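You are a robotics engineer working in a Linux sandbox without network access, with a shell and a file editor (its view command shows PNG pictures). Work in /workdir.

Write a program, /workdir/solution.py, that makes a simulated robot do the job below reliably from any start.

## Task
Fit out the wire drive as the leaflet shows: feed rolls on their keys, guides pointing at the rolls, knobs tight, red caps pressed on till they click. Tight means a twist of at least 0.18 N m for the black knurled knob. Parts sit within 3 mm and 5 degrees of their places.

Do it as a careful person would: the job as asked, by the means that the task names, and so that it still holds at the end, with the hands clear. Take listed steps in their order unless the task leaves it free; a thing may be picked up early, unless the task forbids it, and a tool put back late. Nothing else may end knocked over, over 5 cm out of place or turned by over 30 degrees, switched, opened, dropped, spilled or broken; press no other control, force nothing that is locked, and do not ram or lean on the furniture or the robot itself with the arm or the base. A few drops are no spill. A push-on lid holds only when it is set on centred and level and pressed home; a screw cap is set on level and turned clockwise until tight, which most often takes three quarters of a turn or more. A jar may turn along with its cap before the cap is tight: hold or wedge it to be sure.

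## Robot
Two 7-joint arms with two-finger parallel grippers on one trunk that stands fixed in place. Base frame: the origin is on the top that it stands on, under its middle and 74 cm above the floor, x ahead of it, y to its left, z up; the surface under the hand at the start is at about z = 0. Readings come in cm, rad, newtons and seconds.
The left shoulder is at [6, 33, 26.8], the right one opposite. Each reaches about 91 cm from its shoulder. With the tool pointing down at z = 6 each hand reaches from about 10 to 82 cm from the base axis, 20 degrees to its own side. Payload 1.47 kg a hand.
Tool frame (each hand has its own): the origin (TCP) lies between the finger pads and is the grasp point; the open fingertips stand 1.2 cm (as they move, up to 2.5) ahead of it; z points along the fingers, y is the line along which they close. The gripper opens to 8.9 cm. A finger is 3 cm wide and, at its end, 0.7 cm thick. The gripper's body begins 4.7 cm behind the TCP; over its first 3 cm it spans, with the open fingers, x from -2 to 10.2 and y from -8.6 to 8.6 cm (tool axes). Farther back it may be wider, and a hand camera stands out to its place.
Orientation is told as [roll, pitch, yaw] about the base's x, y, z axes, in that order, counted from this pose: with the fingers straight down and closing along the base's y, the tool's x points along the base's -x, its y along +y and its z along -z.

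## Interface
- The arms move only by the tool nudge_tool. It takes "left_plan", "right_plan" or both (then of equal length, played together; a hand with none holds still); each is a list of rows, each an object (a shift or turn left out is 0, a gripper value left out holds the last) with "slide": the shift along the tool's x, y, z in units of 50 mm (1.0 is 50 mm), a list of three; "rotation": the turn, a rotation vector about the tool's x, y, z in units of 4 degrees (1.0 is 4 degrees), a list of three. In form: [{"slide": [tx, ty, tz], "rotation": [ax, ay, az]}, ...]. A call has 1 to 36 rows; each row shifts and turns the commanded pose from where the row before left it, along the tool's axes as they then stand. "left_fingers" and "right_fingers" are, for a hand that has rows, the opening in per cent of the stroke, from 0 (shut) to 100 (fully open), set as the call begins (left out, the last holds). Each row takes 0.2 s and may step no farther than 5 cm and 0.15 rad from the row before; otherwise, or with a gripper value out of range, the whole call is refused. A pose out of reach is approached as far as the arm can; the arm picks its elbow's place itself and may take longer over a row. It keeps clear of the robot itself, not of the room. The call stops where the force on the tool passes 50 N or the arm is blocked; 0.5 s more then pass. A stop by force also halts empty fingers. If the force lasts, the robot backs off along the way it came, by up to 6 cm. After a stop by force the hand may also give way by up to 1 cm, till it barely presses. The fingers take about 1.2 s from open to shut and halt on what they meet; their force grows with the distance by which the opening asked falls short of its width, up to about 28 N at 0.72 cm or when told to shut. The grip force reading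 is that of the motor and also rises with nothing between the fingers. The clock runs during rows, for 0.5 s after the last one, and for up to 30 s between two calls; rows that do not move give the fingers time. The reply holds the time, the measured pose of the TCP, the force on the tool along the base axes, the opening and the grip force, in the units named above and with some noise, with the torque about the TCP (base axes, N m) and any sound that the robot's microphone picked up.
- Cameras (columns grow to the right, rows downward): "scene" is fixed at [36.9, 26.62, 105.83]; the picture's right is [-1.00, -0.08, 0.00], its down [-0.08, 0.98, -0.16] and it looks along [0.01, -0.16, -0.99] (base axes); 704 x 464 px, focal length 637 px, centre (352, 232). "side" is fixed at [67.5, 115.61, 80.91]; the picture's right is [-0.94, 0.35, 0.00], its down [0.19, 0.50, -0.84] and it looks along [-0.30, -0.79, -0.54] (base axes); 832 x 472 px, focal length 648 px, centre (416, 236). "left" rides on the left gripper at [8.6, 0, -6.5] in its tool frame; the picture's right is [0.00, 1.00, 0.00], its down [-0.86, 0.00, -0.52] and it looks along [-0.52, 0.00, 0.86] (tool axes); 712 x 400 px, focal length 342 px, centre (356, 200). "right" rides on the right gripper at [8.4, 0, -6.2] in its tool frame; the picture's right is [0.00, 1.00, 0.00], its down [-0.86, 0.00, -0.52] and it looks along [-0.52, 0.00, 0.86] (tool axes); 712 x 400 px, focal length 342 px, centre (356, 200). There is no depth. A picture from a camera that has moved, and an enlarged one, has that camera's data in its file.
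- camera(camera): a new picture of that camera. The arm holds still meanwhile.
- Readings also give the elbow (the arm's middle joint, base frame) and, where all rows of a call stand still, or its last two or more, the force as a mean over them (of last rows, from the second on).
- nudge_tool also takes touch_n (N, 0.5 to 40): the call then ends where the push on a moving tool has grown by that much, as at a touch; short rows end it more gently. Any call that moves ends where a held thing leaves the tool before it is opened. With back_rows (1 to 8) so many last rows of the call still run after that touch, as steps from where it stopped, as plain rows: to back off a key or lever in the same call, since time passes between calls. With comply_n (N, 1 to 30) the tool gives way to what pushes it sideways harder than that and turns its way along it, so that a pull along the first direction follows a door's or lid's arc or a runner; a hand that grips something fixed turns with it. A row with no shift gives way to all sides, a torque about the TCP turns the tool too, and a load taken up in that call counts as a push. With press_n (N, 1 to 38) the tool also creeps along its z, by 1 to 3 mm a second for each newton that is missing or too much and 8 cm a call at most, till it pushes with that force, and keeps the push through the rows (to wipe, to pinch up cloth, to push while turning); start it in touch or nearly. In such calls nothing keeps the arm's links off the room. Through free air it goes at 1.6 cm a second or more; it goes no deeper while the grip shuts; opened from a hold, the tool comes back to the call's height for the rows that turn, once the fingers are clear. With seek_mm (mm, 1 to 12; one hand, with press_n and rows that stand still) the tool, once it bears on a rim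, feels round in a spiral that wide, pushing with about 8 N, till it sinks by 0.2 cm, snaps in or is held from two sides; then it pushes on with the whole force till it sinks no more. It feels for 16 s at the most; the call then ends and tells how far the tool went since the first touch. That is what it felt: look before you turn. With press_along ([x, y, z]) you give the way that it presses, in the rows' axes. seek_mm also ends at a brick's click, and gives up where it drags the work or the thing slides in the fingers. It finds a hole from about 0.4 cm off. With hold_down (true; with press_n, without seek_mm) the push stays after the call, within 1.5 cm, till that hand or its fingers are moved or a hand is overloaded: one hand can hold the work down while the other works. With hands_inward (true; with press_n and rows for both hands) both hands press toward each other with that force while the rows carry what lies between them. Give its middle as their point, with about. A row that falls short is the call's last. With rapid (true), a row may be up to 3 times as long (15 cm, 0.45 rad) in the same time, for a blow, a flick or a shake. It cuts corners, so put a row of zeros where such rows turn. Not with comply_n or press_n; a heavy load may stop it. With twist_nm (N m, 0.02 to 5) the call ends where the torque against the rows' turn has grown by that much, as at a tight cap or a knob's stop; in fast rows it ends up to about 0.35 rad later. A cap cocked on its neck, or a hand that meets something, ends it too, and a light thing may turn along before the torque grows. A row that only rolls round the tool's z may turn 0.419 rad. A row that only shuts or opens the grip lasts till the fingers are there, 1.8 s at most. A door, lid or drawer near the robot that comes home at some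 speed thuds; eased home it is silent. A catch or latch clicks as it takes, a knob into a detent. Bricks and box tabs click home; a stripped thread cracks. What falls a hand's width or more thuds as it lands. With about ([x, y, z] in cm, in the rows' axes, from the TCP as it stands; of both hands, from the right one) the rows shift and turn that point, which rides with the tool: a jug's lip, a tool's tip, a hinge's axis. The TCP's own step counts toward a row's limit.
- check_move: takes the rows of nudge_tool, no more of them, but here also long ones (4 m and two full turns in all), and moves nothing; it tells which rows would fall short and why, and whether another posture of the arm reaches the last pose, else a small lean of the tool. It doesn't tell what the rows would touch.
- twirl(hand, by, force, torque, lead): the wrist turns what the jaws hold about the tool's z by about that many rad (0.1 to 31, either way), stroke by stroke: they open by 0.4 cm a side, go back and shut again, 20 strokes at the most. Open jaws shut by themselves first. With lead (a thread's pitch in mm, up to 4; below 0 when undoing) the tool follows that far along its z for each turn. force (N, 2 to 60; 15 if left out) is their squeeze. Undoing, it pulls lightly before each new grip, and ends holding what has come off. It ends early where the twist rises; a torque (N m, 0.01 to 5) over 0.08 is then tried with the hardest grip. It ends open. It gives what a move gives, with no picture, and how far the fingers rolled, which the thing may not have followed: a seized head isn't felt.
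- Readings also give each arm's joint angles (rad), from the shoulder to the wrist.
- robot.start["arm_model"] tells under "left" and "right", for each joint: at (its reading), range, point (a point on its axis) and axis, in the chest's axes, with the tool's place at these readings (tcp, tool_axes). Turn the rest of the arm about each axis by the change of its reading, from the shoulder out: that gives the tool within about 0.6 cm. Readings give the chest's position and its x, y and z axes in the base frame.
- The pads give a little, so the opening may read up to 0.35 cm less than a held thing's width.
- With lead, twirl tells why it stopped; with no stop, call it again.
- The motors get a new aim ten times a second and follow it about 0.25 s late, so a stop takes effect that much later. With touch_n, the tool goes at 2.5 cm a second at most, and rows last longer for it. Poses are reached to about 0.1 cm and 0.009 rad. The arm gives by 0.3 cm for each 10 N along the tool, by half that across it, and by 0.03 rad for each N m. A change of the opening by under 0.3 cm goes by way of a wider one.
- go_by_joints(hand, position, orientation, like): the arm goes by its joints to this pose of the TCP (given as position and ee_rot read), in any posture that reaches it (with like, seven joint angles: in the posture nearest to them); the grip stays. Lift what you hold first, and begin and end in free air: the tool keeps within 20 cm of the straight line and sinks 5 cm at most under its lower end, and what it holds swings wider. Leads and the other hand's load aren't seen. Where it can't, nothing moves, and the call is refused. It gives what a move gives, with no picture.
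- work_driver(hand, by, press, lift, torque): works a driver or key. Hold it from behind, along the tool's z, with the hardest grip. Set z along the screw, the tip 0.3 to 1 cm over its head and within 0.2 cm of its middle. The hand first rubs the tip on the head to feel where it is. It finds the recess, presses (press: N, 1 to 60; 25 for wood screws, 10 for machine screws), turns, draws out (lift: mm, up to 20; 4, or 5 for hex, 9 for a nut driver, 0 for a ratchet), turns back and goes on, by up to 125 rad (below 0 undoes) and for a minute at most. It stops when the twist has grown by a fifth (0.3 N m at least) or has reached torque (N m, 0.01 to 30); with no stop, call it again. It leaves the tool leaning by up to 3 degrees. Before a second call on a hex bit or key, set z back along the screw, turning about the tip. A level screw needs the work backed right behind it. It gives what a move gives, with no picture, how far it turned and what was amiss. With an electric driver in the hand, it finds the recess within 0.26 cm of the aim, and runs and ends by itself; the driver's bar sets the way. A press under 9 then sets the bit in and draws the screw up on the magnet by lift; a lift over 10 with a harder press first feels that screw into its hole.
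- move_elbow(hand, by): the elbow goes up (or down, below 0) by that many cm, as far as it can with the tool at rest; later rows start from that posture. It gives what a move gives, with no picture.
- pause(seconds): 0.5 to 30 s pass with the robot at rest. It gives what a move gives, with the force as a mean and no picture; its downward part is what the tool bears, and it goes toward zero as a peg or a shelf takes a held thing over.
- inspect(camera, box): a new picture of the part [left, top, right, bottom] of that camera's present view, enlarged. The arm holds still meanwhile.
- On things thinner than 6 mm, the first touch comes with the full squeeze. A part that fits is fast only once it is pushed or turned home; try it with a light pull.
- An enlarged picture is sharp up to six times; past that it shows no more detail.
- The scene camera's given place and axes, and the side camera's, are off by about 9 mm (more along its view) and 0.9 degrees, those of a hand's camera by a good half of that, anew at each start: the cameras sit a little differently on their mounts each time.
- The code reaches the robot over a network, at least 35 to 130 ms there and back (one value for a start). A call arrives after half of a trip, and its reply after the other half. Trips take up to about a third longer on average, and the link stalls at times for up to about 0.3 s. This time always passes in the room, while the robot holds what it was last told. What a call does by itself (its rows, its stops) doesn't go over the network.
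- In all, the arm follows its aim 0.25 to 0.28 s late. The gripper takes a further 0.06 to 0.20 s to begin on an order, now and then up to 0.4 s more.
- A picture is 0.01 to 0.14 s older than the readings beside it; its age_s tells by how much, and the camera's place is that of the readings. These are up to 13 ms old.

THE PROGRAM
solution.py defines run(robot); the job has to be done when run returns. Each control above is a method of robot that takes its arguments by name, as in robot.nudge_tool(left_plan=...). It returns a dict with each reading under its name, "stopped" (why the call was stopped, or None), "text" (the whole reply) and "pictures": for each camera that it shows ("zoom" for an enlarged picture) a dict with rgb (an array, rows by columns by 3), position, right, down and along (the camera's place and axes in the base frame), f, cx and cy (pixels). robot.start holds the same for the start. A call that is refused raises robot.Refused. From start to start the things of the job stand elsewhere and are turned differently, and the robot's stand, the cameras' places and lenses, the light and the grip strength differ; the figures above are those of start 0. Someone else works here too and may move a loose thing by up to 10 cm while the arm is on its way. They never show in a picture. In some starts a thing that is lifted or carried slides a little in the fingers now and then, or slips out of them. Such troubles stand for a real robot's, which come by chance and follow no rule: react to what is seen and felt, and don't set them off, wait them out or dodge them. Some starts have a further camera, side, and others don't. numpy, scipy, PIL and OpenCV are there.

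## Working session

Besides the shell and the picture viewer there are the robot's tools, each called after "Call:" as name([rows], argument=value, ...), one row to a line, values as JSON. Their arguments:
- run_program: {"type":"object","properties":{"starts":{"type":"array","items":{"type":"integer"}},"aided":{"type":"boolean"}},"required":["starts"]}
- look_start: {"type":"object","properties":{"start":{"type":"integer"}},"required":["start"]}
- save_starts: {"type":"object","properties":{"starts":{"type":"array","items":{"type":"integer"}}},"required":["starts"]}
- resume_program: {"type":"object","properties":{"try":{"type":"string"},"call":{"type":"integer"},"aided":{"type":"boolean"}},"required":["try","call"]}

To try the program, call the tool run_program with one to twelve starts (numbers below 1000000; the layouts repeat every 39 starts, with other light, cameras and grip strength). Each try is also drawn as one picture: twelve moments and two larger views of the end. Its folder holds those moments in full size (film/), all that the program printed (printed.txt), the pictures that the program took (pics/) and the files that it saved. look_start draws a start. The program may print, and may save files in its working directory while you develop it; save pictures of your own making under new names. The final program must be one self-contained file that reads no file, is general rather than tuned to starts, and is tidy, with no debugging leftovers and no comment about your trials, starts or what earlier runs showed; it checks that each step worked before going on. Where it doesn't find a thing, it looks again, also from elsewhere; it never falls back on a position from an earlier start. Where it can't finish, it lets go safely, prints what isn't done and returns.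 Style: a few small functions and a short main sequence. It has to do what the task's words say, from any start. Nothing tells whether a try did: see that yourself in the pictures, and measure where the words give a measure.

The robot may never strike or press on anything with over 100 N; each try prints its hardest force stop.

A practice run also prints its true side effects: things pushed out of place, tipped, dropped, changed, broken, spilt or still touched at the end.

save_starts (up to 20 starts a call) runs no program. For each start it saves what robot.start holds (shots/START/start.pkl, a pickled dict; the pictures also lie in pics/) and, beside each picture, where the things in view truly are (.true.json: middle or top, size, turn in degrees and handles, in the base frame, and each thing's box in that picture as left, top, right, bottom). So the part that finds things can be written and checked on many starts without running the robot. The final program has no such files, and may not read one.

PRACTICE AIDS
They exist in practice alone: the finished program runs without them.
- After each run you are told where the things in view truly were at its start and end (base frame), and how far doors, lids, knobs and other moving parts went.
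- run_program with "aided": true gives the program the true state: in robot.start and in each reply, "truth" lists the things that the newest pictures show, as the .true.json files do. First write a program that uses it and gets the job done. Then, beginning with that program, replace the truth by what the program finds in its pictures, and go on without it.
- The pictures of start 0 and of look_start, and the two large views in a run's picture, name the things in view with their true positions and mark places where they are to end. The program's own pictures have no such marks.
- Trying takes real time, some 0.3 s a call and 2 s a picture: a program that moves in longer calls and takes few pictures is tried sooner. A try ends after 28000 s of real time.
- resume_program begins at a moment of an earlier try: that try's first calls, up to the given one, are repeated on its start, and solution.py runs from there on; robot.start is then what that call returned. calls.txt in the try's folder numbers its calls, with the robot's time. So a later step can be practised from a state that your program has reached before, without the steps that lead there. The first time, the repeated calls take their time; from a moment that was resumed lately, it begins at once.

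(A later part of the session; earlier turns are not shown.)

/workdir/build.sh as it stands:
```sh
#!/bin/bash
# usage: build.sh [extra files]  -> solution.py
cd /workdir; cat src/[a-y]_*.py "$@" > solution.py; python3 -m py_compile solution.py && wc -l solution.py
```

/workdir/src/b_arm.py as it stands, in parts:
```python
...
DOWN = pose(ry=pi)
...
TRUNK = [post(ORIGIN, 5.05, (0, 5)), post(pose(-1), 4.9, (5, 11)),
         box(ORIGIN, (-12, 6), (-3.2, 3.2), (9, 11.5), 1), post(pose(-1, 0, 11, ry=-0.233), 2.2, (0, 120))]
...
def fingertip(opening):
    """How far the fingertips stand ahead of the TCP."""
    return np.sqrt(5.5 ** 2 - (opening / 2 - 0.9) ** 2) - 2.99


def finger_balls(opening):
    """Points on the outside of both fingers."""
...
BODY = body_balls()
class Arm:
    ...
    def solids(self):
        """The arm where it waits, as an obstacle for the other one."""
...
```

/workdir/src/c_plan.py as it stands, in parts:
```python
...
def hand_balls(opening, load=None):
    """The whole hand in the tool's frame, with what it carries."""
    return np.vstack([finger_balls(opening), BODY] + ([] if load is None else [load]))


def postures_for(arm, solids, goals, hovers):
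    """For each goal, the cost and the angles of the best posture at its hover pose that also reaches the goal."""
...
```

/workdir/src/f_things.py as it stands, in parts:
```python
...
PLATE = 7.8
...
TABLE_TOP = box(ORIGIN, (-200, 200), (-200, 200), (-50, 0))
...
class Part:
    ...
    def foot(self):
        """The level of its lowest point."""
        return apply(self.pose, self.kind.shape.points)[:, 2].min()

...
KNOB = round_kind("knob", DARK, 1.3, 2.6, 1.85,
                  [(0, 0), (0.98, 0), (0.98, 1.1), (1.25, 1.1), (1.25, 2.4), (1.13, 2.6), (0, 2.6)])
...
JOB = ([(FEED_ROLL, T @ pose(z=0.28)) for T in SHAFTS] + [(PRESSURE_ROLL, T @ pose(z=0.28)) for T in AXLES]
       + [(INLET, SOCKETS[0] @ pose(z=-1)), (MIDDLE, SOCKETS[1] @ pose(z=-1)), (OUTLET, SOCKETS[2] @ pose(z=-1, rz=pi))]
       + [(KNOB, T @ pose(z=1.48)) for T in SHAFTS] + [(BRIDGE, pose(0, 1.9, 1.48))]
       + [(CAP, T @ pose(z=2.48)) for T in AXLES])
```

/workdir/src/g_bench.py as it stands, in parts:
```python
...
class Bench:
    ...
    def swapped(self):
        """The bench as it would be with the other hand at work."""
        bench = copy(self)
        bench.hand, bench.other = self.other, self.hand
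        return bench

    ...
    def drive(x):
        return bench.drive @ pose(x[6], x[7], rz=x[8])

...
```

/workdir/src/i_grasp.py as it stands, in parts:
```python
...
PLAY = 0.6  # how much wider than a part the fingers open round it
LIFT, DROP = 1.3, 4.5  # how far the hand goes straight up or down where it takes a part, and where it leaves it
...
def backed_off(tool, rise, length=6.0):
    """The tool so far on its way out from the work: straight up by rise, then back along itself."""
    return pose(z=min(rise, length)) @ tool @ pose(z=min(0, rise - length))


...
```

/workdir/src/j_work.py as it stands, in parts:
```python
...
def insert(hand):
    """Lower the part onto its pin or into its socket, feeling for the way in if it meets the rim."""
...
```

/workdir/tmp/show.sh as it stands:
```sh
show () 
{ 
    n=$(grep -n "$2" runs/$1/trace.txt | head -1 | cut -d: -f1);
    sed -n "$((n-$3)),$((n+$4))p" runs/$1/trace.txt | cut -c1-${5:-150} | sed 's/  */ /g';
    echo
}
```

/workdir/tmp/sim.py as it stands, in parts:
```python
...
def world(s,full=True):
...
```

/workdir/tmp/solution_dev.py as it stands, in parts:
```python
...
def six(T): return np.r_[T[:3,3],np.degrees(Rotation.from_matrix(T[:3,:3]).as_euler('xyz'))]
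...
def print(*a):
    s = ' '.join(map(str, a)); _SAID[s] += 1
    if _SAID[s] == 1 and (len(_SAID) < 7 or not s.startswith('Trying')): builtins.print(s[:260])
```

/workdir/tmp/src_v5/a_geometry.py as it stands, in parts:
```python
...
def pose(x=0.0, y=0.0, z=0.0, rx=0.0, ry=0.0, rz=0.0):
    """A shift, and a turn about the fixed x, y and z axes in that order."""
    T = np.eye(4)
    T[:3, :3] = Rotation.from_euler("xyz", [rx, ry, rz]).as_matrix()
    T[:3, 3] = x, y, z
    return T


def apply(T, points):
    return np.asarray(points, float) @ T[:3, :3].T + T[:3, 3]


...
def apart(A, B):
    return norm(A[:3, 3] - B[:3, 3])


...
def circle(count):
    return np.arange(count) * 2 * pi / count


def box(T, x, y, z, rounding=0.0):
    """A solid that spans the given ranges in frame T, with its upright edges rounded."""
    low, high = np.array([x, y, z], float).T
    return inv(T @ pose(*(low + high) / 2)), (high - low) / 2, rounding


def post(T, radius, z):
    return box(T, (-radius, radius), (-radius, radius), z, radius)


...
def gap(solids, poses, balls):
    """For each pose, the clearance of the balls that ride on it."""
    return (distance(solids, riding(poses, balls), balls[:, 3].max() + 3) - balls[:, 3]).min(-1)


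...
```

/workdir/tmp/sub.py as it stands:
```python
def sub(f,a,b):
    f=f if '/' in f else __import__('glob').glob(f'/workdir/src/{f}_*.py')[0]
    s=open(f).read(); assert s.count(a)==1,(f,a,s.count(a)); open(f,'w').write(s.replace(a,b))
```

```bash
cd /workdir; cat src/j_work.py; cat tmp/dev.py
```

```text
# ---------------------------------------------------------------- handling the parts

def withdraw(hand, rise):
    """Leave the work: straight up, then back along the tool."""
    tool = hand.tool
    hand.move(backed_off(tool, rise, rise), 0.5, touch_n=12)
    hand.move(backed_off(tool, rise))


def measure(bench, part):
    """Bring the pose of the part, and those of its neighbours, up to date from just above it."""
    kind, screens, view = part.kind, bench.screens(), look_at_table(bench)
    for other in bench.loose:
        if other is not part and apart(other.pose, part.pose) < 10 and in_sight(view, screens, other.middle):
            seen = examine(view, other.kind, [other.pose], 0.6, screens, other.leaning)
            other.pose = seen.pose if seen.quality > SURE else other.pose
    view = look_at_table(bench, part.middle, kind.size + 1.5)
    seen = examine(view, kind, [part.pose], 1.0, screens, part.leaning)
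    if seen.quality < 0.8:
        other = identify(bench, view, [kind], part.middle, part.foot * on_drive(part.pose))
        seen = other if other.quality > seen.quality + 0.1 else seen
    note("measured", seen.quality, seen.pose, "was", part.pose, true_near(kind, seen.pose))
    if seen.quality < SURE - 0.1:
        bench.loose.remove(part)
        raise Failed(f"the {kind.name} is not where it was seen")
    part.pose, part.leaning = seen.pose, seen.leaning
    if kind is FEED_ROLL and abs(part.pose[2, 2]) > 0.9 and not part.leaning:
        part.pose = find_keyway(view, part.pose)


def drag(bench, part):
    """Put the shut fingertips on a part that is too hemmed in to be gripped, and slide it into the open."""
    if not plan_drag(bench, part):
        bench.change_hands()
    hand = bench.hand
    hand.grip(0)
    for _ in range(2):
        way = plan_drag(bench, part)
        if not way:
            part.quality = 0
            raise Failed(f"the {part.kind.name} lies where the hands cannot get at it")
        tool, q, shift = way
        bench.travel(q)
        hand.rest()
        measure(bench, part)
    note("drag", tool, shift)
    hand.move(backed_off(tool, LIFT, LIFT), touch_n=6)
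    hand.glide(pose(z=-0.8) @ tool, 0.15, touch_n=2)
    hand.glide(pose(*shift) @ hand.tool, 0.25, press_n=3, press_along=hand.down)
    bench.loose.remove(part)
    withdraw(hand, LIFT)
    search(bench, part.middle + shift)


def approach(bench, kind, goal):
    """Bring the open hand over a part of this kind, with a plan that fits what it sees there; None if it had to drag."""
    parts = sorted((part for part in bench.loose if part.kind is kind), key=lambda part: not part.quality)
    if not parts:
        raise Failed(f"no {kind.name} has been found")
    for _ in range(5):
        part, transfer = choose(bench, parts, goal)
        if transfer is None:
            return drag(bench, part)
        note("plan", transfer.hand.name, transfer.cost, part.pose @ transfer.grasp, inv(bench.drive) @ transfer.goal)
        hand = transfer.hand
        if hand is not bench.hand:
            bench.change_hands()
        hand.grip(transfer.width + PLAY)
        bench.travel(transfer.pick)
        hand.rest()
        planned, parts = part.pose, [part]
        measure(bench, part)
        solids = bench.solids(part) + hand.guard
        if (apart(planned, part.pose) < 1.5 and norm(turn_of(inv(planned) @ part.pose)) < 0.15 and
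                crowding(solids, (part.pose @ transfer.grasp)[None], lift_for(part.pose), transfer.width)[0] < np.inf):
            return part, transfer
    raise Failed(f"the {kind.name} could not be measured")


def take(bench, part, transfer):
    """Grip the part and lift it."""
    hand, tool, rise = bench.hand, part.pose @ transfer.grasp, lift_for(part.pose)
    bench.loose.remove(part)
    touched = hand.glide(backed_off(tool, rise, rise), touch_n=5) or hand.glide(tool, 0.3, touch_n=4)
    arrived = not touched and apart(hand.tool, tool) < 0.35
    if arrived:
        hand.grip(0)
    if not arrived or abs(hand.opening - transfer.width) > 0.3:
        hand.shunned.append(transfer.pick)
        hand.grip(max(hand.opening, transfer.width) + PLAY)
        withdraw(hand, rise)
        raise Failed(f"the fingers did not get the {part.kind.name}")
    x, _, z = (inv(tool) @ hand.tool)[:3, 3]
    transfer.grasp = transfer.grasp @ pose(x, 0, z)
    hand.hold = transfer
    withdraw(hand, rise)


def check_hold(hand):
    """See how the part sits in the fingers, and allow for it if it has slid; returns by how much it has."""
    hold, shape = hand.hold, hand.hold.kind.shape
    expected, pads = hand.tool @ inv(hold.grasp), hand.tool @ pose(z=fingertip(hold.width) - 0.45)
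    middle = Part(hold.kind, expected).middle
    view = hand.look(middle, hold.kind.size + 1.5)
    small, fit = view.patch(middle, hold.kind.size + 2.5, 14), Fit(expected, -1)
    sunk, anywhere = grid([0], [0], span(0.5, 0.05) - 0.5), grid(span(1.2, 0.1), [0], span(1.2, 0.1)) @ pads[:3, :3].T
    for shifts, swing, handicap in ((np.zeros((1, 3)), 0, 0), (sunk, 0, 0.02), (anywhere, 0.6, 0.18)):
        if fit.support + handicap < 0.95:
            swings = [pads @ pose(ry=angle) @ inv(pads) @ expected for angle in span(swing, 0.06)]
            spread = 0.04 + swing / 3, 0.04, 0.1 + swing / 3, 0.01, 0.02 + swing / 8, 0.02
            other = refine(view, shape, match(small, shape, swings, shifts)[0], spread, axes=pads)
            note("held", other.support, fit.count, inv(pads) @ other.pose @ inv(expected) @ pads, true_near(hold.kind, expected), middle)
            fit = other if other.support > fit.support + handicap else fit
    moved = view.project(apply(fit.pose, shape.spots)) - view.project(apply(expected, shape.spots))
    slid = norm(moved, axis=1).max() / view.scale(middle)
    note("slid", slid)
    if slid > 0.15:
        hold.grasp = inv(fit.pose) @ hand.tool
    return slid


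def carry(bench):
    """Take what the hand holds to just above its goal."""
    hand, hold = bench.hand, bench.hand.hold
    bench.travel(hold.place)
    hand.move(pose(z=DROP) @ hold.goal @ hold.grasp)
    if not hand.holding:
        raise Failed(f"the {hold.kind.name} has slipped out")
    if check_hold(hand) > 0.15:
        hand.move(pose(z=DROP) @ hold.goal @ hold.grasp, touch_n=6)


def lower(hand):
    """Bring the part down till it touches; returns how far above its goal it then stands."""
    tool = hand.hold.goal @ hand.hold.grasp
    hand.move(pose(z=3.3) @ tool, touch_n=6)
    hand.glide(pose(z=-0.4) @ tool, 0.15, touch_n=5 if on_drive(hand.hold.goal) else 2)
    note("lowered", inv(hand.hold.goal) @ hand.tool @ inv(hand.hold.grasp))
    return hand.tool[2, 3] - tool[2, 3]


def release(bench):
    """Let go of the part at its goal."""
    hand, hold = bench.hand, bench.hand.hold
    hand.grip(hold.width + PLAY)
    (bench.fitted if on_drive(hold.goal) else bench.loose).append(Part(hold.kind, hold.goal))
    hand.hold = None
    withdraw(hand, DROP)


def put_down(bench):
    """Set what the hand holds on its goal on the table."""
    carry(bench)
    lower(bench.hand)
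    release(bench)


def insert(hand):
    """Lower the part onto its pin or into its socket, feeling for the way in if it meets the rim."""
    hold = hand.hold
    seat, height = (hold.goal @ hold.grasp)[2, 3], lower(hand)
    rim = {KNOB: 0.9, CAP: 0.5}.get(hold.kind, 0.2)
    if height > rim:
        hand.nudge([{}] * 2, press_n=10, seek_mm=3, press_along=hand.down)
        note("sought", inv(hold.goal) @ hand.tool @ inv(hold.grasp))
    if hand.tool[2, 3] - seat > rim + 0.15 or not hand.holding:
        withdraw(hand, DROP)
        raise Failed(f"the {hold.kind.name} did not go in")


def mount(bench):
    """Set what the hand holds on the drive; a knob gets a first turn, to start it on its thread."""
    hand = bench.hand
    carry(bench)
    hand.heard = ""
    insert(hand)
    if hand.hold.kind is KNOB:
        hand.call("twirl", hand=hand.name, by=6, force=25, torque=TIGHT, lead=1.0)
    release(bench)


def hover(bench, tools):
    """Take the empty hand to just above the handiest of the tool poses; returns that pose, or None."""
    if bench.visit(pose(z=3) @ tools):
        return min(tools, key=lambda tool: norm(turn_of(inv(tool) @ bench.hand.tool)))
    return None


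def twirl(hand, way, **options):
    """Turn a knob on its thread, down (1) or up (-1), till something stops that; returns what did."""
    for _ in range(5):
        stopped = hand.call("twirl", hand=hand.name, by=31 * way, lead=1.0 * way, **options)
        if stopped:
            return stopped
    return ""


def screw_home(bench, knob):
    """Screw the knob down; True once it is on its seat and takes more than the twist that is asked for.

    The hands take turns where a wrist has no room. A knob that jams on the way is undone again.
    """
    (_, width, tools), height = grasps(KNOB)[0], 0.5
    for _ in range(6):
        hand = bench.hand
        hand.grip(width + PLAY)
        tool = hover(bench, knob.pose @ tools)
        if tool is not None and not hand.glide(pose(z=height) @ tool, 0.3, touch_n=6):
            hand.shunned.append(hand.q)
            tight = "torque" in twirl(hand, 1, force=25, torque=TIGHT)
            height = hand.tool[2, 3] - tool[2, 3]
            note("twirled", height, hand.q)
            if tight and height > 0.45:
                twirl(hand, -1, force=40)
            hand.grip(width + PLAY)
            withdraw(hand, DROP)
            if tight:
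                hand.shunned.pop()
                return height <= 0.45
        bench.change_hands()
    return False


def press_home(bench, cap):
    """Push on the cap with the shut fingertips; True if it has clicked."""
    hand = bench.hand
    hand.grip(0)
    tool = hover(bench, np.array([cap.pose @ pose(z=1.5 + fingertip(0), rz=yaw) @ DOWN for yaw in circle(12)]))
    if tool is None:
        raise Failed("the cap is out of reach")
    hand.glide(tool, 0.3, touch_n=3)
    for force in (15, 25, 35):
        hand.nudge([{}] * 10, press_n=force)
        if "snap" in hand.heard:
            break
    height = hand.tool[2, 3] - tool[2, 3]
    note("pressed", height, hand.heard)
    withdraw(hand, DROP)
    return "snap" in hand.heard and abs(height) < 0.3


def seen_home(bench, part):
    """Whether a picture shows the part on its seat; one that leaves a doubt is followed by others from elsewhere."""
    hand, shape, solids = bench.hand, part.kind.shape, bench.solids(part)[1:]
    for yaw in [None, *circle(3)]:
        if yaw is None or bench.visit(hand.viewpoints(part.middle, 16, yaw + span(0.6, 0.3), (0.1, 0.35))):
            view = look_at_table(bench, part.middle, part.kind.size + 1.5)
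            fit = refine(view, shape, part.pose, (0.05, 0.05, 0.1, 0, 0, 0), solids)
            note("seated", fit.support, fit.count, inv(part.pose) @ fit.pose, true_near(part.kind, part.pose), part.middle)
            if fit.support > SURE and apart(fit.pose, part.pose) < 0.3 and not turned_about(view, part):
                return True
    return False


def secure(bench):
    """Make sure of the part that was set on last: screw a knob down, press a cap on, look at any other."""
    part = bench.fitted[-1]
    if not {KNOB: screw_home, CAP: press_home}.get(part.kind, seen_home)(bench, part):
        bench.loose.append(bench.fitted.pop())
        raise Failed(f"the {part.kind.name} is not home")


def free_hand(bench):
    """Put down what the hand still holds, or let go of it where it is if it does not come away."""
    hand = bench.hand
    if hand.holding and hand.glide(pose(z=1) @ hand.tool, 0.3, touch_n=10) and hand.holding:
        bench.loose.append(Part(hand.hold.kind, hand.tool @ inv(hand.hold.grasp)))
        hand.grip(hand.hold.width + PLAY)
        hand.hold = None
        withdraw(hand, DROP)
    if hand.holding:
        plan_put_down(bench, hand.hold)
        put_down(bench)
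    hand.hold = None


def recover(bench):
    """After a failed step: put down what is still held, and find again what is lost."""
    near = bench.hand.tool[:3, 3]
    free_hand(bench)
    search(bench, near)
    search_plate(bench)
    if bench.missing():
        bench.change_hands()
        search(bench, near)


def fit(bench, kind, goal):
    """One step of the leaflet, tried till it has worked."""
    count, failed = len(bench.fitted), False
    for _ in range(12):
        try:
            if failed:
                recover(bench)
            failed, found = False, len(bench.fitted) == count and approach(bench, kind, goal)
            if found:
                take(bench, *found)
                (mount if on_drive(found[1].goal) else put_down)(bench)
            if len(bench.fitted) > count:
                return secure(bench)
        except Failed as failure:
            print(f"Trying again: {failure}.")
            note("FAILED", failure)
            failed = True
    raise Failed(f"the {kind.name} could not be fitted")


def prepare(bench):
    """Find the drive, its keys, the leaflet and the parts; returns each part's goal in the leaflet's order."""
    bench.drive = find_drive(bench)
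    bench.hand, bench.other = sorted((bench.hand, bench.other), key=lambda hand: apart(hand.foot, bench.drive))
    for _ in range(2):
        bench.change_hands()
        sights = calibrate(bench)
    keys = [find_key(sights, shaft) for shaft in SHAFTS]
    note("keys", np.degrees(keys), bench.drive)
    bench.leaflet = find_leaflet(bench)
    search(bench)
    return [(kind, bench.drive @ seat @ pose(rz=key)) for (kind, seat), key in zip_longest(JOB, keys, fillvalue=0)]


def stand_clear(bench):
    """Put down whatever is still held, and take the hand away."""
    try:
        free_hand(bench)
        if bench.drive is not None:
            bench.park()
    except Failed as failure:
        print(f"The hand is not clear: {failure}.")


def run(robot):
    bench = Bench(robot)
    try:
        for kind, goal in prepare(bench):
            note("=====", len(bench.fitted), kind.name)
            fit(bench, kind, goal)
        print("The drive is fitted out.")
    except Failed as failure:
        print(f"Stopped: {failure}. Not fitted: {', '.join(kind.name for kind, _ in JOB[len(bench.fitted):])}.")
    stand_clear(bench)

# ---- development wrapper
import pickle, time, traceback
np.set_printoptions(precision=3, suppress=True, linewidth=170)
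LOG = []
STATE = {}
def six(T): return np.r_[T[:3,3],np.degrees(Rotation.from_matrix(T[:3,:3]).as_euler('xyz'))]
def note(*a):
    if a[0] == '  examined': return
    t = STATE['spy'].trace; t.write('    # ' + ' '.join(str(six(x)) if getattr(x, 'shape', 0) == (4, 4) else f'{x:.3f}' if isinstance(x, (float, np.floating)) else str(x) for x in a).replace('np.float64', '') + '\n'); t.flush()
NAMES={'silver feed roll':FEED_ROLL,'black pressure roll':PRESSURE_ROLL,'green inlet guide':INLET,'white double guide':MIDDLE,'brass outlet guide':OUTLET,'black knurled knob':KNOB,'yellow bridge':BRIDGE,'red axle cap':CAP}
def true_near(kind,T):
    c=[t for t in STATE['truth'] or [] if NAMES.get(t['name']) is kind]
    if c:
        t=min(c,key=lambda t:norm(t['centre']-T[:3,3])); return ['true']+[t[k] for k in('centre','yaw','tilt')]
_look = Camera.look
def _logged(self, T, point=None, half=3.0, blockers=()):
    import sys
    v = _look(self, T, point, half, blockers); b = STATE.get('bench')
    fr = sys._getframe(1)
    while fr.f_code.co_name in ('look', 'look_at_table'): fr = fr.f_back
    h = next((h for h in (b.hand, b.other) if h.name == self.name), None) if b else None
    LOG.append(dict(k=len(LOG), cam=self.name, tag=fr.f_code.co_name, T=v.T, f=v.f, centre=v.centre, point=point, tool=h and h.tool, opening=h and h.opening,
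        drive=b and b.drive, leaflet=b and b.leaflet, half=half, mount=h and h.mount, hold=h and h.hold and (h.hold.kind.name, h.hold.grasp), truth=STATE.get('truth'),
        loose=b and [(p.kind.name, p.pose) for p in b.loose], fitted=b and [(p.kind.name, p.pose) for p in b.fitted]))
    STATE['k'] = len(LOG) - 1
    return v
Camera.look = _logged
_init = Bench.__init__
def _binit(self, robot):
    _init(self, robot); STATE['bench'] = self
Bench.__init__ = _binit
class Spy:
    def __init__(s, r): s.r, s.start, s.Refused = r, r.start, r.Refused; s.n = 0; STATE['truth'] = r.start.get('truth'); STATE['spy'] = s; s.trace = open('trace.txt', 'w')
    def __getattr__(s, k):
        def f(**a):
            try: out = getattr(s.r, k)(**a); s.n += 1
            except s.Refused as e: s.trace.write(f'    # REFUSED {k} {e}\n'); raise
            if k in ('camera', 'inspect'): STATE['truth'] = out.get('truth')
            h = a.get('hand') or ('left' if 'left_plan' in a else 'right')
            s.trace.write(f"{s.n} {k[:5]} {({x: np.round(y, 2).tolist() for x, y in a.items() if 'plan' not in x and x not in ('like', 'position', 'orientation', 'hand', 'camera', 'box')}) or ''} " + (f"pic {len(LOG)}" if k in ('camera', 'inspect') else ' '.join(str(out.get(x)) for x in ('time', h + '_position', h + '_ee_rot', h + '_force', h + '_width')) + ' ' + str(out.get('stopped') or '')[:150]
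                + (f" dq {np.abs(np.subtract(a['like'], out[h + '_joint angles'])).max():.2f}" if 'like' in a else '')
                + ' ' + str({x: str(y)[:120] for x, y in out.items() if x not in ('text', 'pictures', 'truth', 'time', 'stopped') and not x.startswith(('left_', 'right_', 'chest', 'stopped')) and 'joints allow' not in x} or '')) + '\n'); s.trace.flush()
            return out
        return f
_run = run
def run(robot):
    t = time.process_time()
    try: _run(Spy(robot))
    except Exception as e: print(repr(e), [f"{x.name}:{x.lineno}" for x in traceback.extract_tb(e.__traceback__)])
    finally:
        pickle.dump(LOG, open('log.pkl', 'wb')); print('cpu', round(time.process_time() - t), 'pictures', len(LOG), 'calls', STATE['spy'].n)
import builtins
_SAID = Counter()
def print(*a):
    s = ' '.join(map(str, a)); _SAID[s] += 1
    if _SAID[s] == 1 and (len(_SAID) < 7 or not s.startswith('Trying')): builtins.print(s[:260])
```

```bash
cd /workdir; cat tmp/t33.py; echo ------; cat tmp/sim.py; echo -----; cat tmp/t11.py; echo ----; cat tmp/t6.py; cat tmp/drop1.py; ls shots | head -50
```

```text
from sim import *
b=world(25); goal=b.drive@JOB[8][1]
for kind,seat in JOB[:8]:
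    p=max([p for p in b.loose if p.kind is kind],key=lambda p:apart(p.pose,b.hand.foot)); b.loose.remove(p); b.fitted.append(Part(kind,b.drive@seat))
p=[p for p in b.loose if p.kind is KNOB][0]; print(six(p.pose),six(b.hand.foot))

h=b.hand; solids=b.solids(p); out=[]; width=2.6
for z,tilt,aside,roll in product((1.85,2.2),np.radians(np.r_[-70:-14:5,15:71:5]),(0,.6,-.6,1.1,-1.1),(0,)):
    T=p.pose@np.array([pose(z=z,rz=a) for a in circle(72)])@pose(ry=tilt)@DOWN@pose(aside,0,0.45-fingertip(width))
    T=T[gap(h.guard,T,hand_balls(3.2))>-.2]
    if not len(T): continue
    way=np.array([backed_off(T,LIFT,l) for l in (0,.3,.6,1,1.5,2,3,4.5,6)]); F=finger_balls(width+PLAY)
    r=np.array([gap([TABLE_TOP],T,hand_balls(width)),gap(h.guard,way,F).min(0),gap(h.guard,way,BODY).min(0)-.3,gap(solids[1:],way,F).min(0),gap(solids,way,BODY).min(0)-.3])
    i=r.min(0).argmax(); out.append((r.min(0)[i],z,np.degrees(tilt),aside,T[i],r[:,i]))
for m,z,t,a,T,r in sorted(out,key=lambda o:-o[0])[:10]:
    print(f'{m:.2f}',z,round(t),a,six(T)[5].round(),r,[np.isfinite(postures_for(B.hand,B.solids(p),T[None],backed_off(T,LIFT)[None])[0])[0] for B in (b,b.swapped())])
------
from t6 import *
DR=pickle.load(open('/workdir/tmp/drives2.pkl','rb'))
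def setq(h,q,opening=None):
    T=h.forward(q); r=dict(h.reply); n=h.name
    r[n+'_joint angles']=q; r[n+'_position']=T[:3,3]; r[n+'_ee_rot']=Rotation.from_matrix((T@DOWN)[:3,:3]).as_euler('xyz')
    if opening is not None: r[n+'_width']=opening
    h.reply=r
SW=[]
Arm.swing=lambda s,q:(setq(s,q),SW.append(s.tool),True)[2]
Arm.nudge=lambda s,*a,**k:None
def part_of(t,side=1):
    k=NAMES[t['name']]; rest=k.rests[0] if t['tilt']<10 else k.rests[side]
    c={INLET:(.4,0,1.8),OUTLET:(1,0,1.8)}.get(k,inv(k.solids[0][0])[:3,3])
    T=pose(rz=np.radians(t['yaw']))@rest
    return Part(k,pose(*(np.array(t['centre'])-apply(T,c)))@T)
def world(s,full=True):
    b=Bench(Fake(s)); b.drive=DR[s][0]
    b.hand,b.other=sorted((b.hand,b.other),key=lambda h:apart(h.foot,b.drive))
    b.change_hands(); b.change_hands(); SW.clear()
    if full:
        T=[t for t in truth(s) if t['name']=='leaflet']
        b.leaflet=pose(*T[0]['centre'][:2],rz=np.radians(T[0]['yaw']))@pose(y=-9.65) if T else b.drive@pose(0,19,-PLATE)
        b.loose=[part_of(t,DR[s][2].get(t['name'],1)) for t in truth(s) if t['name']!='leaflet']
    return b
-----
from sim import *
from multiprocessing import Pool
def work(s):
    SW.clear(); b=world(s); near=b.hand; t0=time.time(); out=[]; rng=np.random.default_rng(s)
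    for kind,seat in JOB:
        goal=b.drive@seat@pose(rz=rng.uniform(0,6.3)*(kind is FEED_ROLL))
        parts=[p for p in b.loose if p.kind is kind]
        if not parts: out.append('?'); b.fitted.append(Part(kind,goal)); continue
        txt=''; z=0; p=None
        for n in range(6):
          try:
            p,tr=choose(b,parts,goal)
            if not tr:
                if not plan_drag(b,p): b.change_hands()
                h=b.hand; w=plan_drag(b,p)
                if not w: txt+='[STUCK]'; break
                tool,q,shift=w; setq(h,h.q,0); b.travel(q); p.pose=pose(*shift)@p.pose
                txt+="[drag]"; continue
            if tr.hand is not b.hand: b.change_hands()
            h=b.hand
            tilt=[np.degrees(np.arccos(np.clip(-(T@tr.grasp)[2,2],-1,1))) for T in (p.pose,tr.goal)]
            txt+='F'*(h is not near)+f'{tr.cost:.0f}'+('' if max(tilt)<1 else f"t{tilt[0]:.0f}" if abs(tilt[0]-tilt[1])<1 else f"t{tilt[0]:.0f}/{tilt[1]:.0f}")+'w'*int(tr.pick[5]<0)+'W'*int(tr.place[5]<0)
            setq(h,h.q,tr.width+PLAY); b.travel(tr.pick); b.loose.remove(p); h.hold=tr; SW.clear()
            try: b.travel(tr.place)
            except Failed: b.loose.append(p); raise
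            finally: h.hold=None
            z=max([T[2,3] for T in SW]+[z])
            if on_drive(tr.goal): break
            p=Part(kind,tr.goal); b.loose.append(p); parts=[p]; txt+='>'
          except Failed as f: txt+=f'[{str(f)[:21]}]'
        out.append(txt+(f'^{z:.0f}' if z>30 else ''))
        if p in b.loose: b.loose.remove(p)
        b.fitted.append(Part(kind,goal))
    print(s,f'{time.time()-t0:.0f}s',' '.join(out),flush=True)
if __name__=='__main__':
    with Pool(2) as p: p.map(work,list(map(int,sys.argv[1:])) or list(DR),1)
----
from lib import *
NAMES={'silver feed roll':FEED_ROLL,'black pressure roll':PRESSURE_ROLL,'green inlet guide':INLET,'white double guide':MIDDLE,'brass outlet guide':OUTLET,'black knurled knob':KNOB,'yellow bridge':BRIDGE,'red axle cap':CAP}
BY={k.name:k for k in KINDS}
def truth(s):
    d={}
    for f in glob.glob(f'/workdir/shots/{s%39}/pics/*.true.json'):
        for t in json.load(open(f))['things']: d[tuple(t['centre'])]=t
    return list(d.values())
def centre(p): return apply(p.pose,{INLET:(.4,0,1.8),OUTLET:(1,0,1.8)}.get(p.kind,inv(p.kind.solids[0][0])[:3,3]))
def setup(s,l):
    """bench whose hand 'takes' the logged picture"""
    b=Bench(Fake(s));b.drive=l['drive'];b.leaflet=l['leaflet']
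    if l['cam']=='right': b.hand,b.other=b.other,b.hand
    v=viewof(l); v.blockers=placed(finger_solids(l['opening']),l['tool'])
    b.hand.look=lambda *a:v
    b.loose=[Part(BY[k],T) for k,T in l['loose']]; b.fitted=[Part(BY[k],T) for k,T in l['fitted']]
    return b,look_at_table(b)

def _run(robot):
    bench = Bench(robot); rng = np.random.default_rng(int(abs(robot.start['left_position'][0]) * 100))
    steps = prepare(bench); skip = [0, 0, 2, 4, 7][rng.integers(5)]
    for n, (kind, goal) in enumerate(steps):
        try:
            if n < skip:
                fit(bench, kind, goal); continue
            found = approach(bench, kind, goal)
            if not found: continue
            take(bench, *found); hand = bench.hand; hold = hand.hold
            if not on_drive(hold.goal):
                put_down(bench); continue
            bench.travel(hold.place)
            p = apply(bench.drive, (rng.uniform(-11, 11), rng.uniform(-6, 6), rng.uniform(6, 9)))
            hand.move(pose(*(p - (hand.tool @ inv(hold.grasp))[:3, 3])) @ hand.tool, touch_n=5)
            hand.grip(hold.width + 1.5); hand.hold = None
            for yaw in rng.uniform(0, 6.3) + np.array([0, 2.5]):
                if bench.visit(hand.viewpoints(bench.drive[:3, 3], 24, yaw + span(0.9, 0.3), (0.3, 0.5))):
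                    dropped(bench)
            note("DROPPED", kind.name, apply(inv(bench.drive), p), [(apply(inv(bench.drive), t['centre']).round(1), t['tilt']) for t in STATE['truth'] if NAMES.get(t['name']) is kind])
        except Failed as f:
            note("FAILED", f)
            try: recover(bench) if bench.hand.holding else None
            except Failed: pass
            bench.hand.hold = None
def dropped(bench): look_at_table(bench, bench.drive[:3, 3], 9)
0
1
10
11
12
13
14
15
16
17
18
19
2
20
21
22
23
24
25
26
27
28
29
3
30
31
32
33
34
36
37
38
39
4
5
6
7
8
9
```

```bash
cd /workdir; export OMP_NUM_THREADS=1; ./build.sh tmp/dev.py; cat tmp/lib.py; cd tmp; time python3 t33.py; cat t32.py; ls ../runs/026_start64 | head; ls ../shots/25/pics
```

```text
1754 solution.py
import sys,glob,os,time,json,pickle
sys.path.insert(0,'/workdir/tmp')
import u
from mont import mont
exec(compile(''.join(open(f).read() for f in sorted(glob.glob('/workdir/src/[a-y]_*.py'))),'solution','exec'))
def note(*a): pass
def true_near(*a): pass
np.set_printoptions(precision=3,suppress=True,linewidth=170)
def rgb_of(view): return np.clip(np.exp(view.shade)-8,0,255).astype(np.uint8)[:,:,::-1].copy()
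def draw(view,items,half=None,size=380,blockers=()):
    if half: view=view.patch(apply(items[0][1],items[0][0].spots.mean(0)),half,size/2/half)
    im=rgb_of(view)
    for shape,T in items:
        e,_=shape.seen(T,view.eye,blockers)
        for p in view.project(apply(T,shape.points[e])): cv2.circle(im,tuple(np.round(p*8).astype(int).tolist()),9,(255,0,255),-1,cv2.LINE_AA,3)
    return im
def six(T): return np.r_[T[:3,3],np.degrees(Rotation.from_matrix(T[:3,:3]).as_euler('xyz'))]
def runlog(run):
    L=pickle.load(open(f'/workdir/runs/{run}/log.pkl','rb'))
    fs=[f for f in sorted(glob.glob(f'/workdir/runs/{run}/pics/*.png'),key=lambda f:int(os.path.basename(f).split('_')[0])) if not os.path.basename(f).startswith('000_')]
    for l,f in zip(L,fs[len(fs)-len(L):] if len(fs)>len(L) else fs): l['file']=f
    return L
def viewof(l): return View(np.log(np.float32(cv2.imread(l['file'])[:,:,::-1])+8),l['T'],l['f'],l['centre'])
class Fake:
    def __init__(s,n): s.start=pickle.load(open(f'/workdir/shots/{n%39}/start.pkl','rb'))
[ 15.7 -32.    0.    0.    0.  143. ] [  6.03 -33.01   0.     0.     0.     0.  ]
0.03 2.2 -20 1.1 -12.0 [0.888 0.802 0.279 0.606 0.028] [np.True_, np.True_]
-0.06 1.85 -25 0 -12.0 [ 0.808 -0.038  0.309  1.134 -0.06 ] [np.False_, np.True_]
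-0.06 2.2 -40 1.1 -47.0 [ 0.184 -0.049  2.282  0.01  -0.062] [np.True_, np.False_]
-0.08 2.2 50 -1.1 133.0 [-0.081 -0.006  0.009  0.457  0.896] [np.True_, np.False_]
-0.09 1.85 -35 1.1 -52.0 [-0.01  -0.092  1.259  0.287  0.661] [np.True_, np.False_]
-0.10 2.2 -25 0.6 -7.0 [ 0.905  0.486  0.993  1.019 -0.096] [np.True_, np.True_]
-0.11 1.85 -20 0.6 -7.0 [ 0.709  0.595 -0.049  1.422 -0.107] [np.True_, np.False_]
-0.11 2.2 -20 0.6 -7.0 [ 1.059  0.526 -0.049  1.509 -0.107] [np.False_, np.False_]
-0.12 2.2 -25 0 -7.0 [ 1.158  0.035  0.451  1.614 -0.121] [np.True_, np.True_]
-0.13 1.85 55 -0.6 138.0 [-0.128 -0.107  0.721 -0.09   0.131] [np.True_, np.False_]
from sim import *
b=world(25); goal=b.drive@JOB[8][1]
for kind,seat in JOB[:8]:
    p=max([p for p in b.loose if p.kind is kind],key=lambda p:apart(p.pose,b.hand.foot)); b.loose.remove(p); b.fitted.append(Part(kind,b.drive@seat))
p=[p for p in b.loose if p.kind is KNOB][0]; print(six(p.pose),six(b.hand.foot))
for B in (b,b.swapped()):
    h=B.hand; solids=B.solids(p); print(h.name)
    for pl,width,tools in grasps(KNOB):
        T=p.pose@tools; c=crowding(solids+h.guard,T,LIFT,width); f=np.isfinite(c)
        if f.any():
            e,q=postures_for(h,solids,T[f],backed_off(T[f],LIFT)); e2,q2=postures_for(h,[TABLE_TOP],T[f],T[f])
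            print(round(pl,1),six(T[0])[[2,4]],np.flatnonzero(f),np.isfinite(e).sum(),np.isfinite(e2).sum())
h=b.hand; solids=b.solids(p)
for pl,width,tools in grasps(KNOB):
    T=p.pose@tools; way=np.array([backed_off(T,LIFT,l) for l in (0,.3,.6,1,1.5,2,3,4.5,6)]); F=finger_balls(width+PLAY)
    r=np.array([gap([TABLE_TOP],T,hand_balls(width)),gap(h.guard,way,F).min(0),gap(h.guard,way,BODY).min(0)-.3,gap(solids[1:],way,F).min(0),gap(solids,way,BODY).min(0)-.3])
    i=r.min(0).argmax()
    if r.min(0)[i]>-.6: print(round(pl,1),six(T[i])[2:].round(0),r[:,i],[np.isfinite(postures_for(B.hand,B.solids(p),T[i:i+1],way[-1,i:i+1])[0])[0] for B in (b,b.swapped())])
calls.txt
film
film.png
log.pkl
pics
printed.txt
solution.py
trace.txt
000_left.json
000_left.png
000_left.true.json
000_right.json
000_right.png
000_right.true.json
000_scene.json
000_scene.png
000_scene.true.json
000_side.json
000_side.png
000_side.true.json
real	0m5.271s
user	0m5.157s
sys	0m0.101s
```

View /workdir/shots/25/pics/000_side.png

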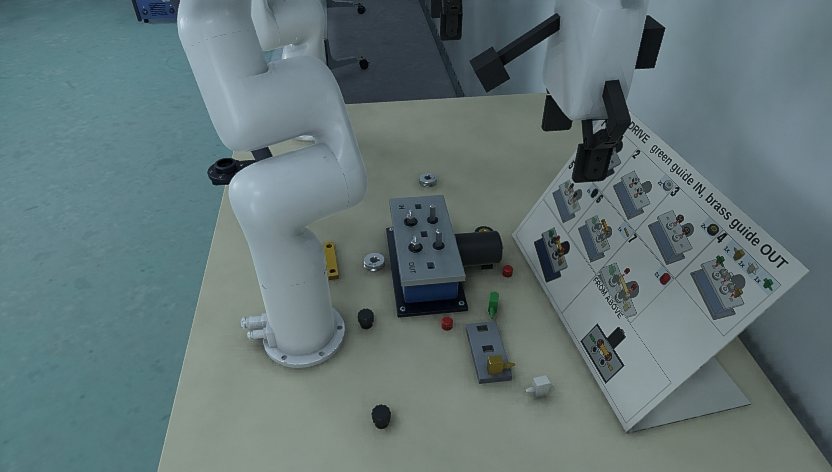

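View /workdir/shots/25/pics/000_scene.png

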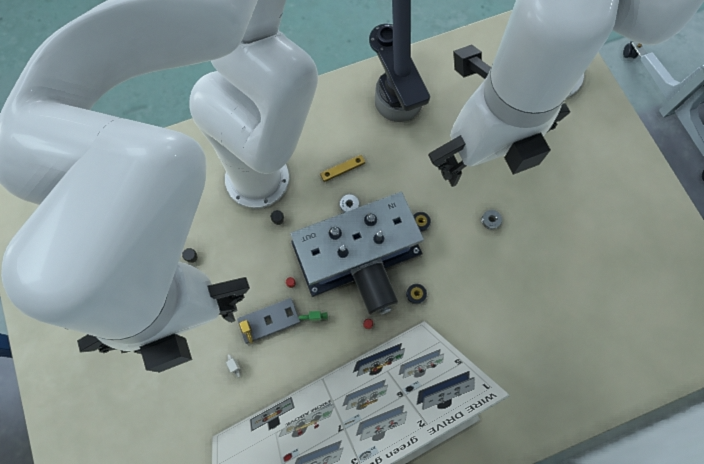

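```bash
cd /workdir; export OMP_NUM_THREADS=1; cp -r src tmp/src_v6a; python3 - <<'E'
import sys; sys.path.insert(0,'tmp')
from sub import sub
sub('g','''        return TRUNK + [box(D, (-10.8, 10.8), (-5, 5), (-PLATE, 0)), box(D, (-11, 11), (-6, 6), (-PLATE, -7.1)),
                        post(D @ pose(z=-3.9, rx=-pi / 2), 2.9, (4, 14)),
''','''        return TRUNK + [box(D, (-10.8, 10.8), (-5, 5), (-1, 0)), box(D, (-9.6, 9.6), (-4.2, 4.2), (-PLATE, 0)),
                        box(D, (-11, 11), (-6, 6), (-PLATE, -7.1)), post(D @ pose(z=-3.9, rx=-pi / 2), 2.9, (4, 14)),
''')
E
cd tmp; cat > t34.py <<'E'
from sim import *
b=world(25); goal=b.drive@JOB[8][1]
for kind,seat in JOB[:8]:
    p=max([p for p in b.loose if p.kind is kind],key=lambda p:apart(p.pose,b.hand.foot)); b.loose.remove(p); b.fitted.append(Part(kind,b.drive@seat))
p=[p for p in b.loose if p.kind is KNOB][0]; print(six(p.pose),six(b.hand.foot),apply(inv(b.drive),p.pose[:3,3]),apply(inv(b.drive),b.hand.foot[:3,3]))
h=b.hand; solids=b.solids(p)
def test(width,Ts,tag):
    T=Ts[gap(h.guard,Ts,hand_balls(width+PLAY))>-.2]
    if not len(T): return
    way=np.array([backed_off(T,LIFT,l) for l in (0,.3,.6,1,1.5,2,3,4.5,6)]); F=finger_balls(width+PLAY)
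    r=np.array([gap([TABLE_TOP],T,hand_balls(width)),gap(h.guard,way,F).min(0),gap(h.guard,way,BODY).min(0)-.3,gap(solids[1:],way,F).min(0),gap(solids,way,BODY).min(0)-.3])
    i=r.min(0).argmax(); out.append((r.min(0)[i],tag,T[i],r[:,i]))
def show():
  for m,tag,T,r in sorted(out,key=lambda o:-o[0])[:8]:
    print(f'{m:.2f}',tag,six(T)[5].round(),r,[bool(np.isfinite(postures_for(B.hand,B.solids(p),T[None],backed_off(T,LIFT)[None])[0])[0]) for B in (b,b.swapped())])
out=[]
for z,tilt,aside,roll in product((1.85,2.2),np.r_[-70:-14:10,20:71:10],(0,.6,-.6,1.1,-1.1),(0,10,-10,20,-20)):
    test(2.6,p.pose@np.array([pose(z=z,rz=a) for a in circle(48)])@pose(ry=np.radians(tilt))@DOWN@pose(rx=np.radians(roll))@pose(aside,0,0.45-fingertip(2.6)),(z,int(tilt),aside,roll))
show(); out=[]; print('drag')
for tilt,aside,roll in product(np.r_[-60:61:15],(0,.6,-.6),(0,20,-20,35,-35,50,-50)):
    test(0,p.pose@np.array([pose(z=2.6,rz=a) for a in circle(24)])@pose(ry=np.radians(tilt))@DOWN@pose(rx=np.radians(roll))@pose(1.2*np.sign(tilt)+aside,0,-fingertip(0)),(int(tilt),aside,roll))
show()
E
time python3 t34.py
```

```text
[ 15.7 -32.    0.    0.    0.  143. ] [  6.03 -33.01   0.     0.     0.     0.  ] [ 12.082 -10.675  -7.8  ] [ 13.171 -20.336  -7.8  ]
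0.33 (2.2, -20, 1.1, 10) -7.0 [0.568 0.982 0.329 0.857 0.601] [False, False]
0.27 (2.2, -20, 1.1, 20) -7.0 [0.271 0.976 0.309 0.904 1.051] [True, False]
0.22 (1.85, -20, 1.1, 10) -7.0 [0.218 1.091 0.329 0.857 0.305] [False, False]
0.19 (2.2, -20, 0.6, 20) 0.0 [0.442 0.725 0.194 1.773 1.324] [False, False]
0.19 (2.2, -30, 0.6, 20) -7.0 [0.191 0.476 1.785 0.204 0.27 ] [False, False]
0.14 (1.85, -30, 0, 20) 1.0 [0.141 0.265 1.704 1.137 0.153] [False, False]
0.09 (1.85, -20, 0.6, 20) 0.0 [0.092 0.899 0.194 1.673 1.027] [False, False]
0.06 (2.2, -30, 0, 20) 1.0 [0.491 0.065 1.704 1.148 0.479] [False, False]
drag
1.18 (-15, -0.6, -50) -142.0 [2.16  1.269 1.175 2.53  2.685] [True, False]
0.90 (15, 0.6, 50) 38.0 [2.16  1.269 1.175 2.53  0.898] [True, False]
0.88 (-30, -0.6, -50) -112.0 [1.82  0.878 1.985 1.408 1.52 ] [True, False]
0.87 (30, 0.6, 50) 53.0 [2.286 0.962 0.868 2.308 1.253] [True, False]
0.78 (45, 0.6, 50) 68.0 [2.433 0.781 2.08  1.827 2.176] [True, False]
0.76 (-15, 0, -50) -142.0 [2.004 0.763 0.81  2.782 2.53 ] [True, False]
0.76 (15, 0, 50) 38.0 [2.004 0.763 0.81  2.782 1.191] [True, False]
0.76 (60, 0.6, 50) 83.0 [2.156 0.761 2.7   1.022 1.25 ] [True, False]
real	0m14.004s
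user	0m13.896s
sys	0m0.084s
```

```bash
cd /workdir; grep -l "# drag" runs/*/trace.txt; . tmp/show.sh; for r in $(grep -l "# drag" runs/*/trace.txt | tail -2); do echo $r; grep -n -B3 -A14 "# drag" $r | cut -c1-200 | head -50; done
```

```text
runs/015_start0/trace.txt
runs/020_start18/trace.txt
runs/020_start2/trace.txt
runs/020_start28/trace.txt
runs/020_start9/trace.txt
runs/021_start18/trace.txt
runs/021_start2/trace.txt
runs/021_start31/trace.txt
runs/026_start9/trace.txt
runs/021_start31/trace.txt
262-205 camer  pic 65
263-206 inspe  pic 66
264-    # measured 0.914 [25.897  1.153  0.     0.     0.     0.   ] was [25.889  1.158  0.     0.     0.     0.   ] ['true', [25.9, 1.1, 0.6], 101.0, 0]
265:    # drag [ 26.313   1.582   3.626 180.      0.     45.   ] [2.121 2.121 0.   ]
266-207 nudge {'touch_n': 6} 378.8 [26.34, 1.61, 4.79] [0.003, -0.002, -2.356] [1.4, -0.4, -0.4] 0.01  
267-208 nudge {'touch_n': 2} 381.6 [26.23, 1.63, 3.63] [0.002, 0.0, -2.356] [0.4, -0.2, 0.5] 0.01 stopped in row 11 (right hand): the force on the tool changed by as much as was asked; the commanded p
268-209 nudge {'press_n': 3, 'press_along': [0.0, -0.0, 1.0]} 385.0 [28.35, 3.74, 3.63] [0.002, -0.002, -2.356] [-2.1, -0.9, 2.9] 0.01  
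269-210 nudge {'touch_n': 12} 386.3 [28.39, 3.73, 4.84] [0.002, 0.0, -2.356] [-0.1, 0.4, 0.1] 0.01  
270-211 nudge  387.7 [28.38, 3.73, 9.62] [0.002, 0.0, -2.356] [-0.6, -0.4, 0.2] 0.01  
271-212 go_by  389.8 [27.76, 7.31, 21.0] [0.002, 0.25, -1.812] [-0.2, 0.4, -0.7] 0.01  dq 0.10 
272-213 nudge  390.6 [27.77, 7.29, 20.96] [0.0, 0.25, -1.815] [-0.5, -0.2, 0.3] 0.01  
273-214 camer  pic 67
274-215 inspe  pic 68
275-    # found pressure roll [27.694  2.992  0.     0.     0.     0.   ] 0.952
276-    # plan right 2.092 [ 27.694   3.592   2.736 180.      0.     90.   ] [ 3.4   1.9   0.28  0.    0.   15.  ]
277-216 nudge {'right_fingers': 47.19} 396.1 [27.77, 7.29, 20.96] [0.0, 0.25, -1.815] [-0.2, 0.0, -0.1] 4.18  
278-217 go_by  397.2 [27.66, 3.59, 8.75] [-0.003, 0.0, -1.575] [-0.2, -0.5, 0.1] 4.18  dq 0.09 
279-218 nudge  398.0 [27.65, 3.59, 8.76] [-0.002, 0.0, -1.576] [0.2, -0.8, 0.3] 4.18  
runs/026_start9/trace.txt
279-218 camer  pic 72
280-219 inspe  pic 73
281-    # measured 0.975 [  40.682  -13.837    0.7     90.       0.    -123.708] was [  40.713  -13.818    0.7     90.       0.    -123.788] ['true', [39.0, -13.2, 0.7], -124.0, 90]
282:    # drag [ 39.217 -12.817   3.826 180.      0.    -15.   ] [4.95 4.95 0.  ]
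283-220 nudge {'touch_n': 6} 378.5 [39.23, -12.9, 5.12] [0.0, -0.002, 2.883] [-0.4, -0.6, -0.5] 0.01  
284-221 nudge {'touch_n': 2} 381.3 [39.15, -12.96, 3.82] [0.0, -0.002, 2.883] [0.3, 0.2, 0.6] 0.01 stopped in row 11 (right hand): the force on the tool changed by as much as was asked; the commanded 
285-222 nudge {'press_n': 3, 'press_along': [0.0, 0.0, 1.0]} 387.9 [44.12, -7.92, 3.83] [0.0, 0.0, 2.883] [-1.3, -0.6, 3.9] 0.01  
286-223 nudge {'touch_n': 12} 389.3 [44.17, -7.79, 5.11] [0.0, 0.0, 2.883] [-0.7, 0.2, -0.1] 0.01  
287-224 nudge  390.7 [44.22, -7.77, 9.74] [0.0, -0.002, 2.883] [0.0, -1.0, 0.0] 0.01  
288-225 go_by  393.0 [44.95, -6.04, 20.3] [-0.002, 0.25, -2.715] [0.0, -0.1, -0.3] 0.01  dq 0.09 
289-226 nudge  393.8 [44.97, -6.05, 20.27] [-0.003, 0.248, -2.717] [0.0, 1.0, 0.0] 0.01  
290-227 camer  pic 74
291-228 inspe  pic 75
292-    # found green guide [  45.697   -8.896    0.7     90.       0.    -123.741] 0.887
293-    # plan right 8.433 [  44.2     -7.896    2.686 -180.       0.    -123.741] [ 32.419 -14.249  -7.1    90.      0.    -13.465]
294-229 nudge {'right_fingers': 47.19} 425.9 [44.97, -6.05, 20.26] [-0.003, 0.248, -2.717] [0.5, -0.5, -0.5] 4.18  
295-230 go_by  429.5 [44.21, -7.91, 8.71] [-0.004, 0.003, 0.977] [0.4, 0.8, -0.3] 4.18  dq 0.01 
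296-231 nudge  430.3 [44.2, -7.89, 8.68] [-0.003, 0.003, 0.979] [-0.5, 0.6, 0.3] 4.18  
```

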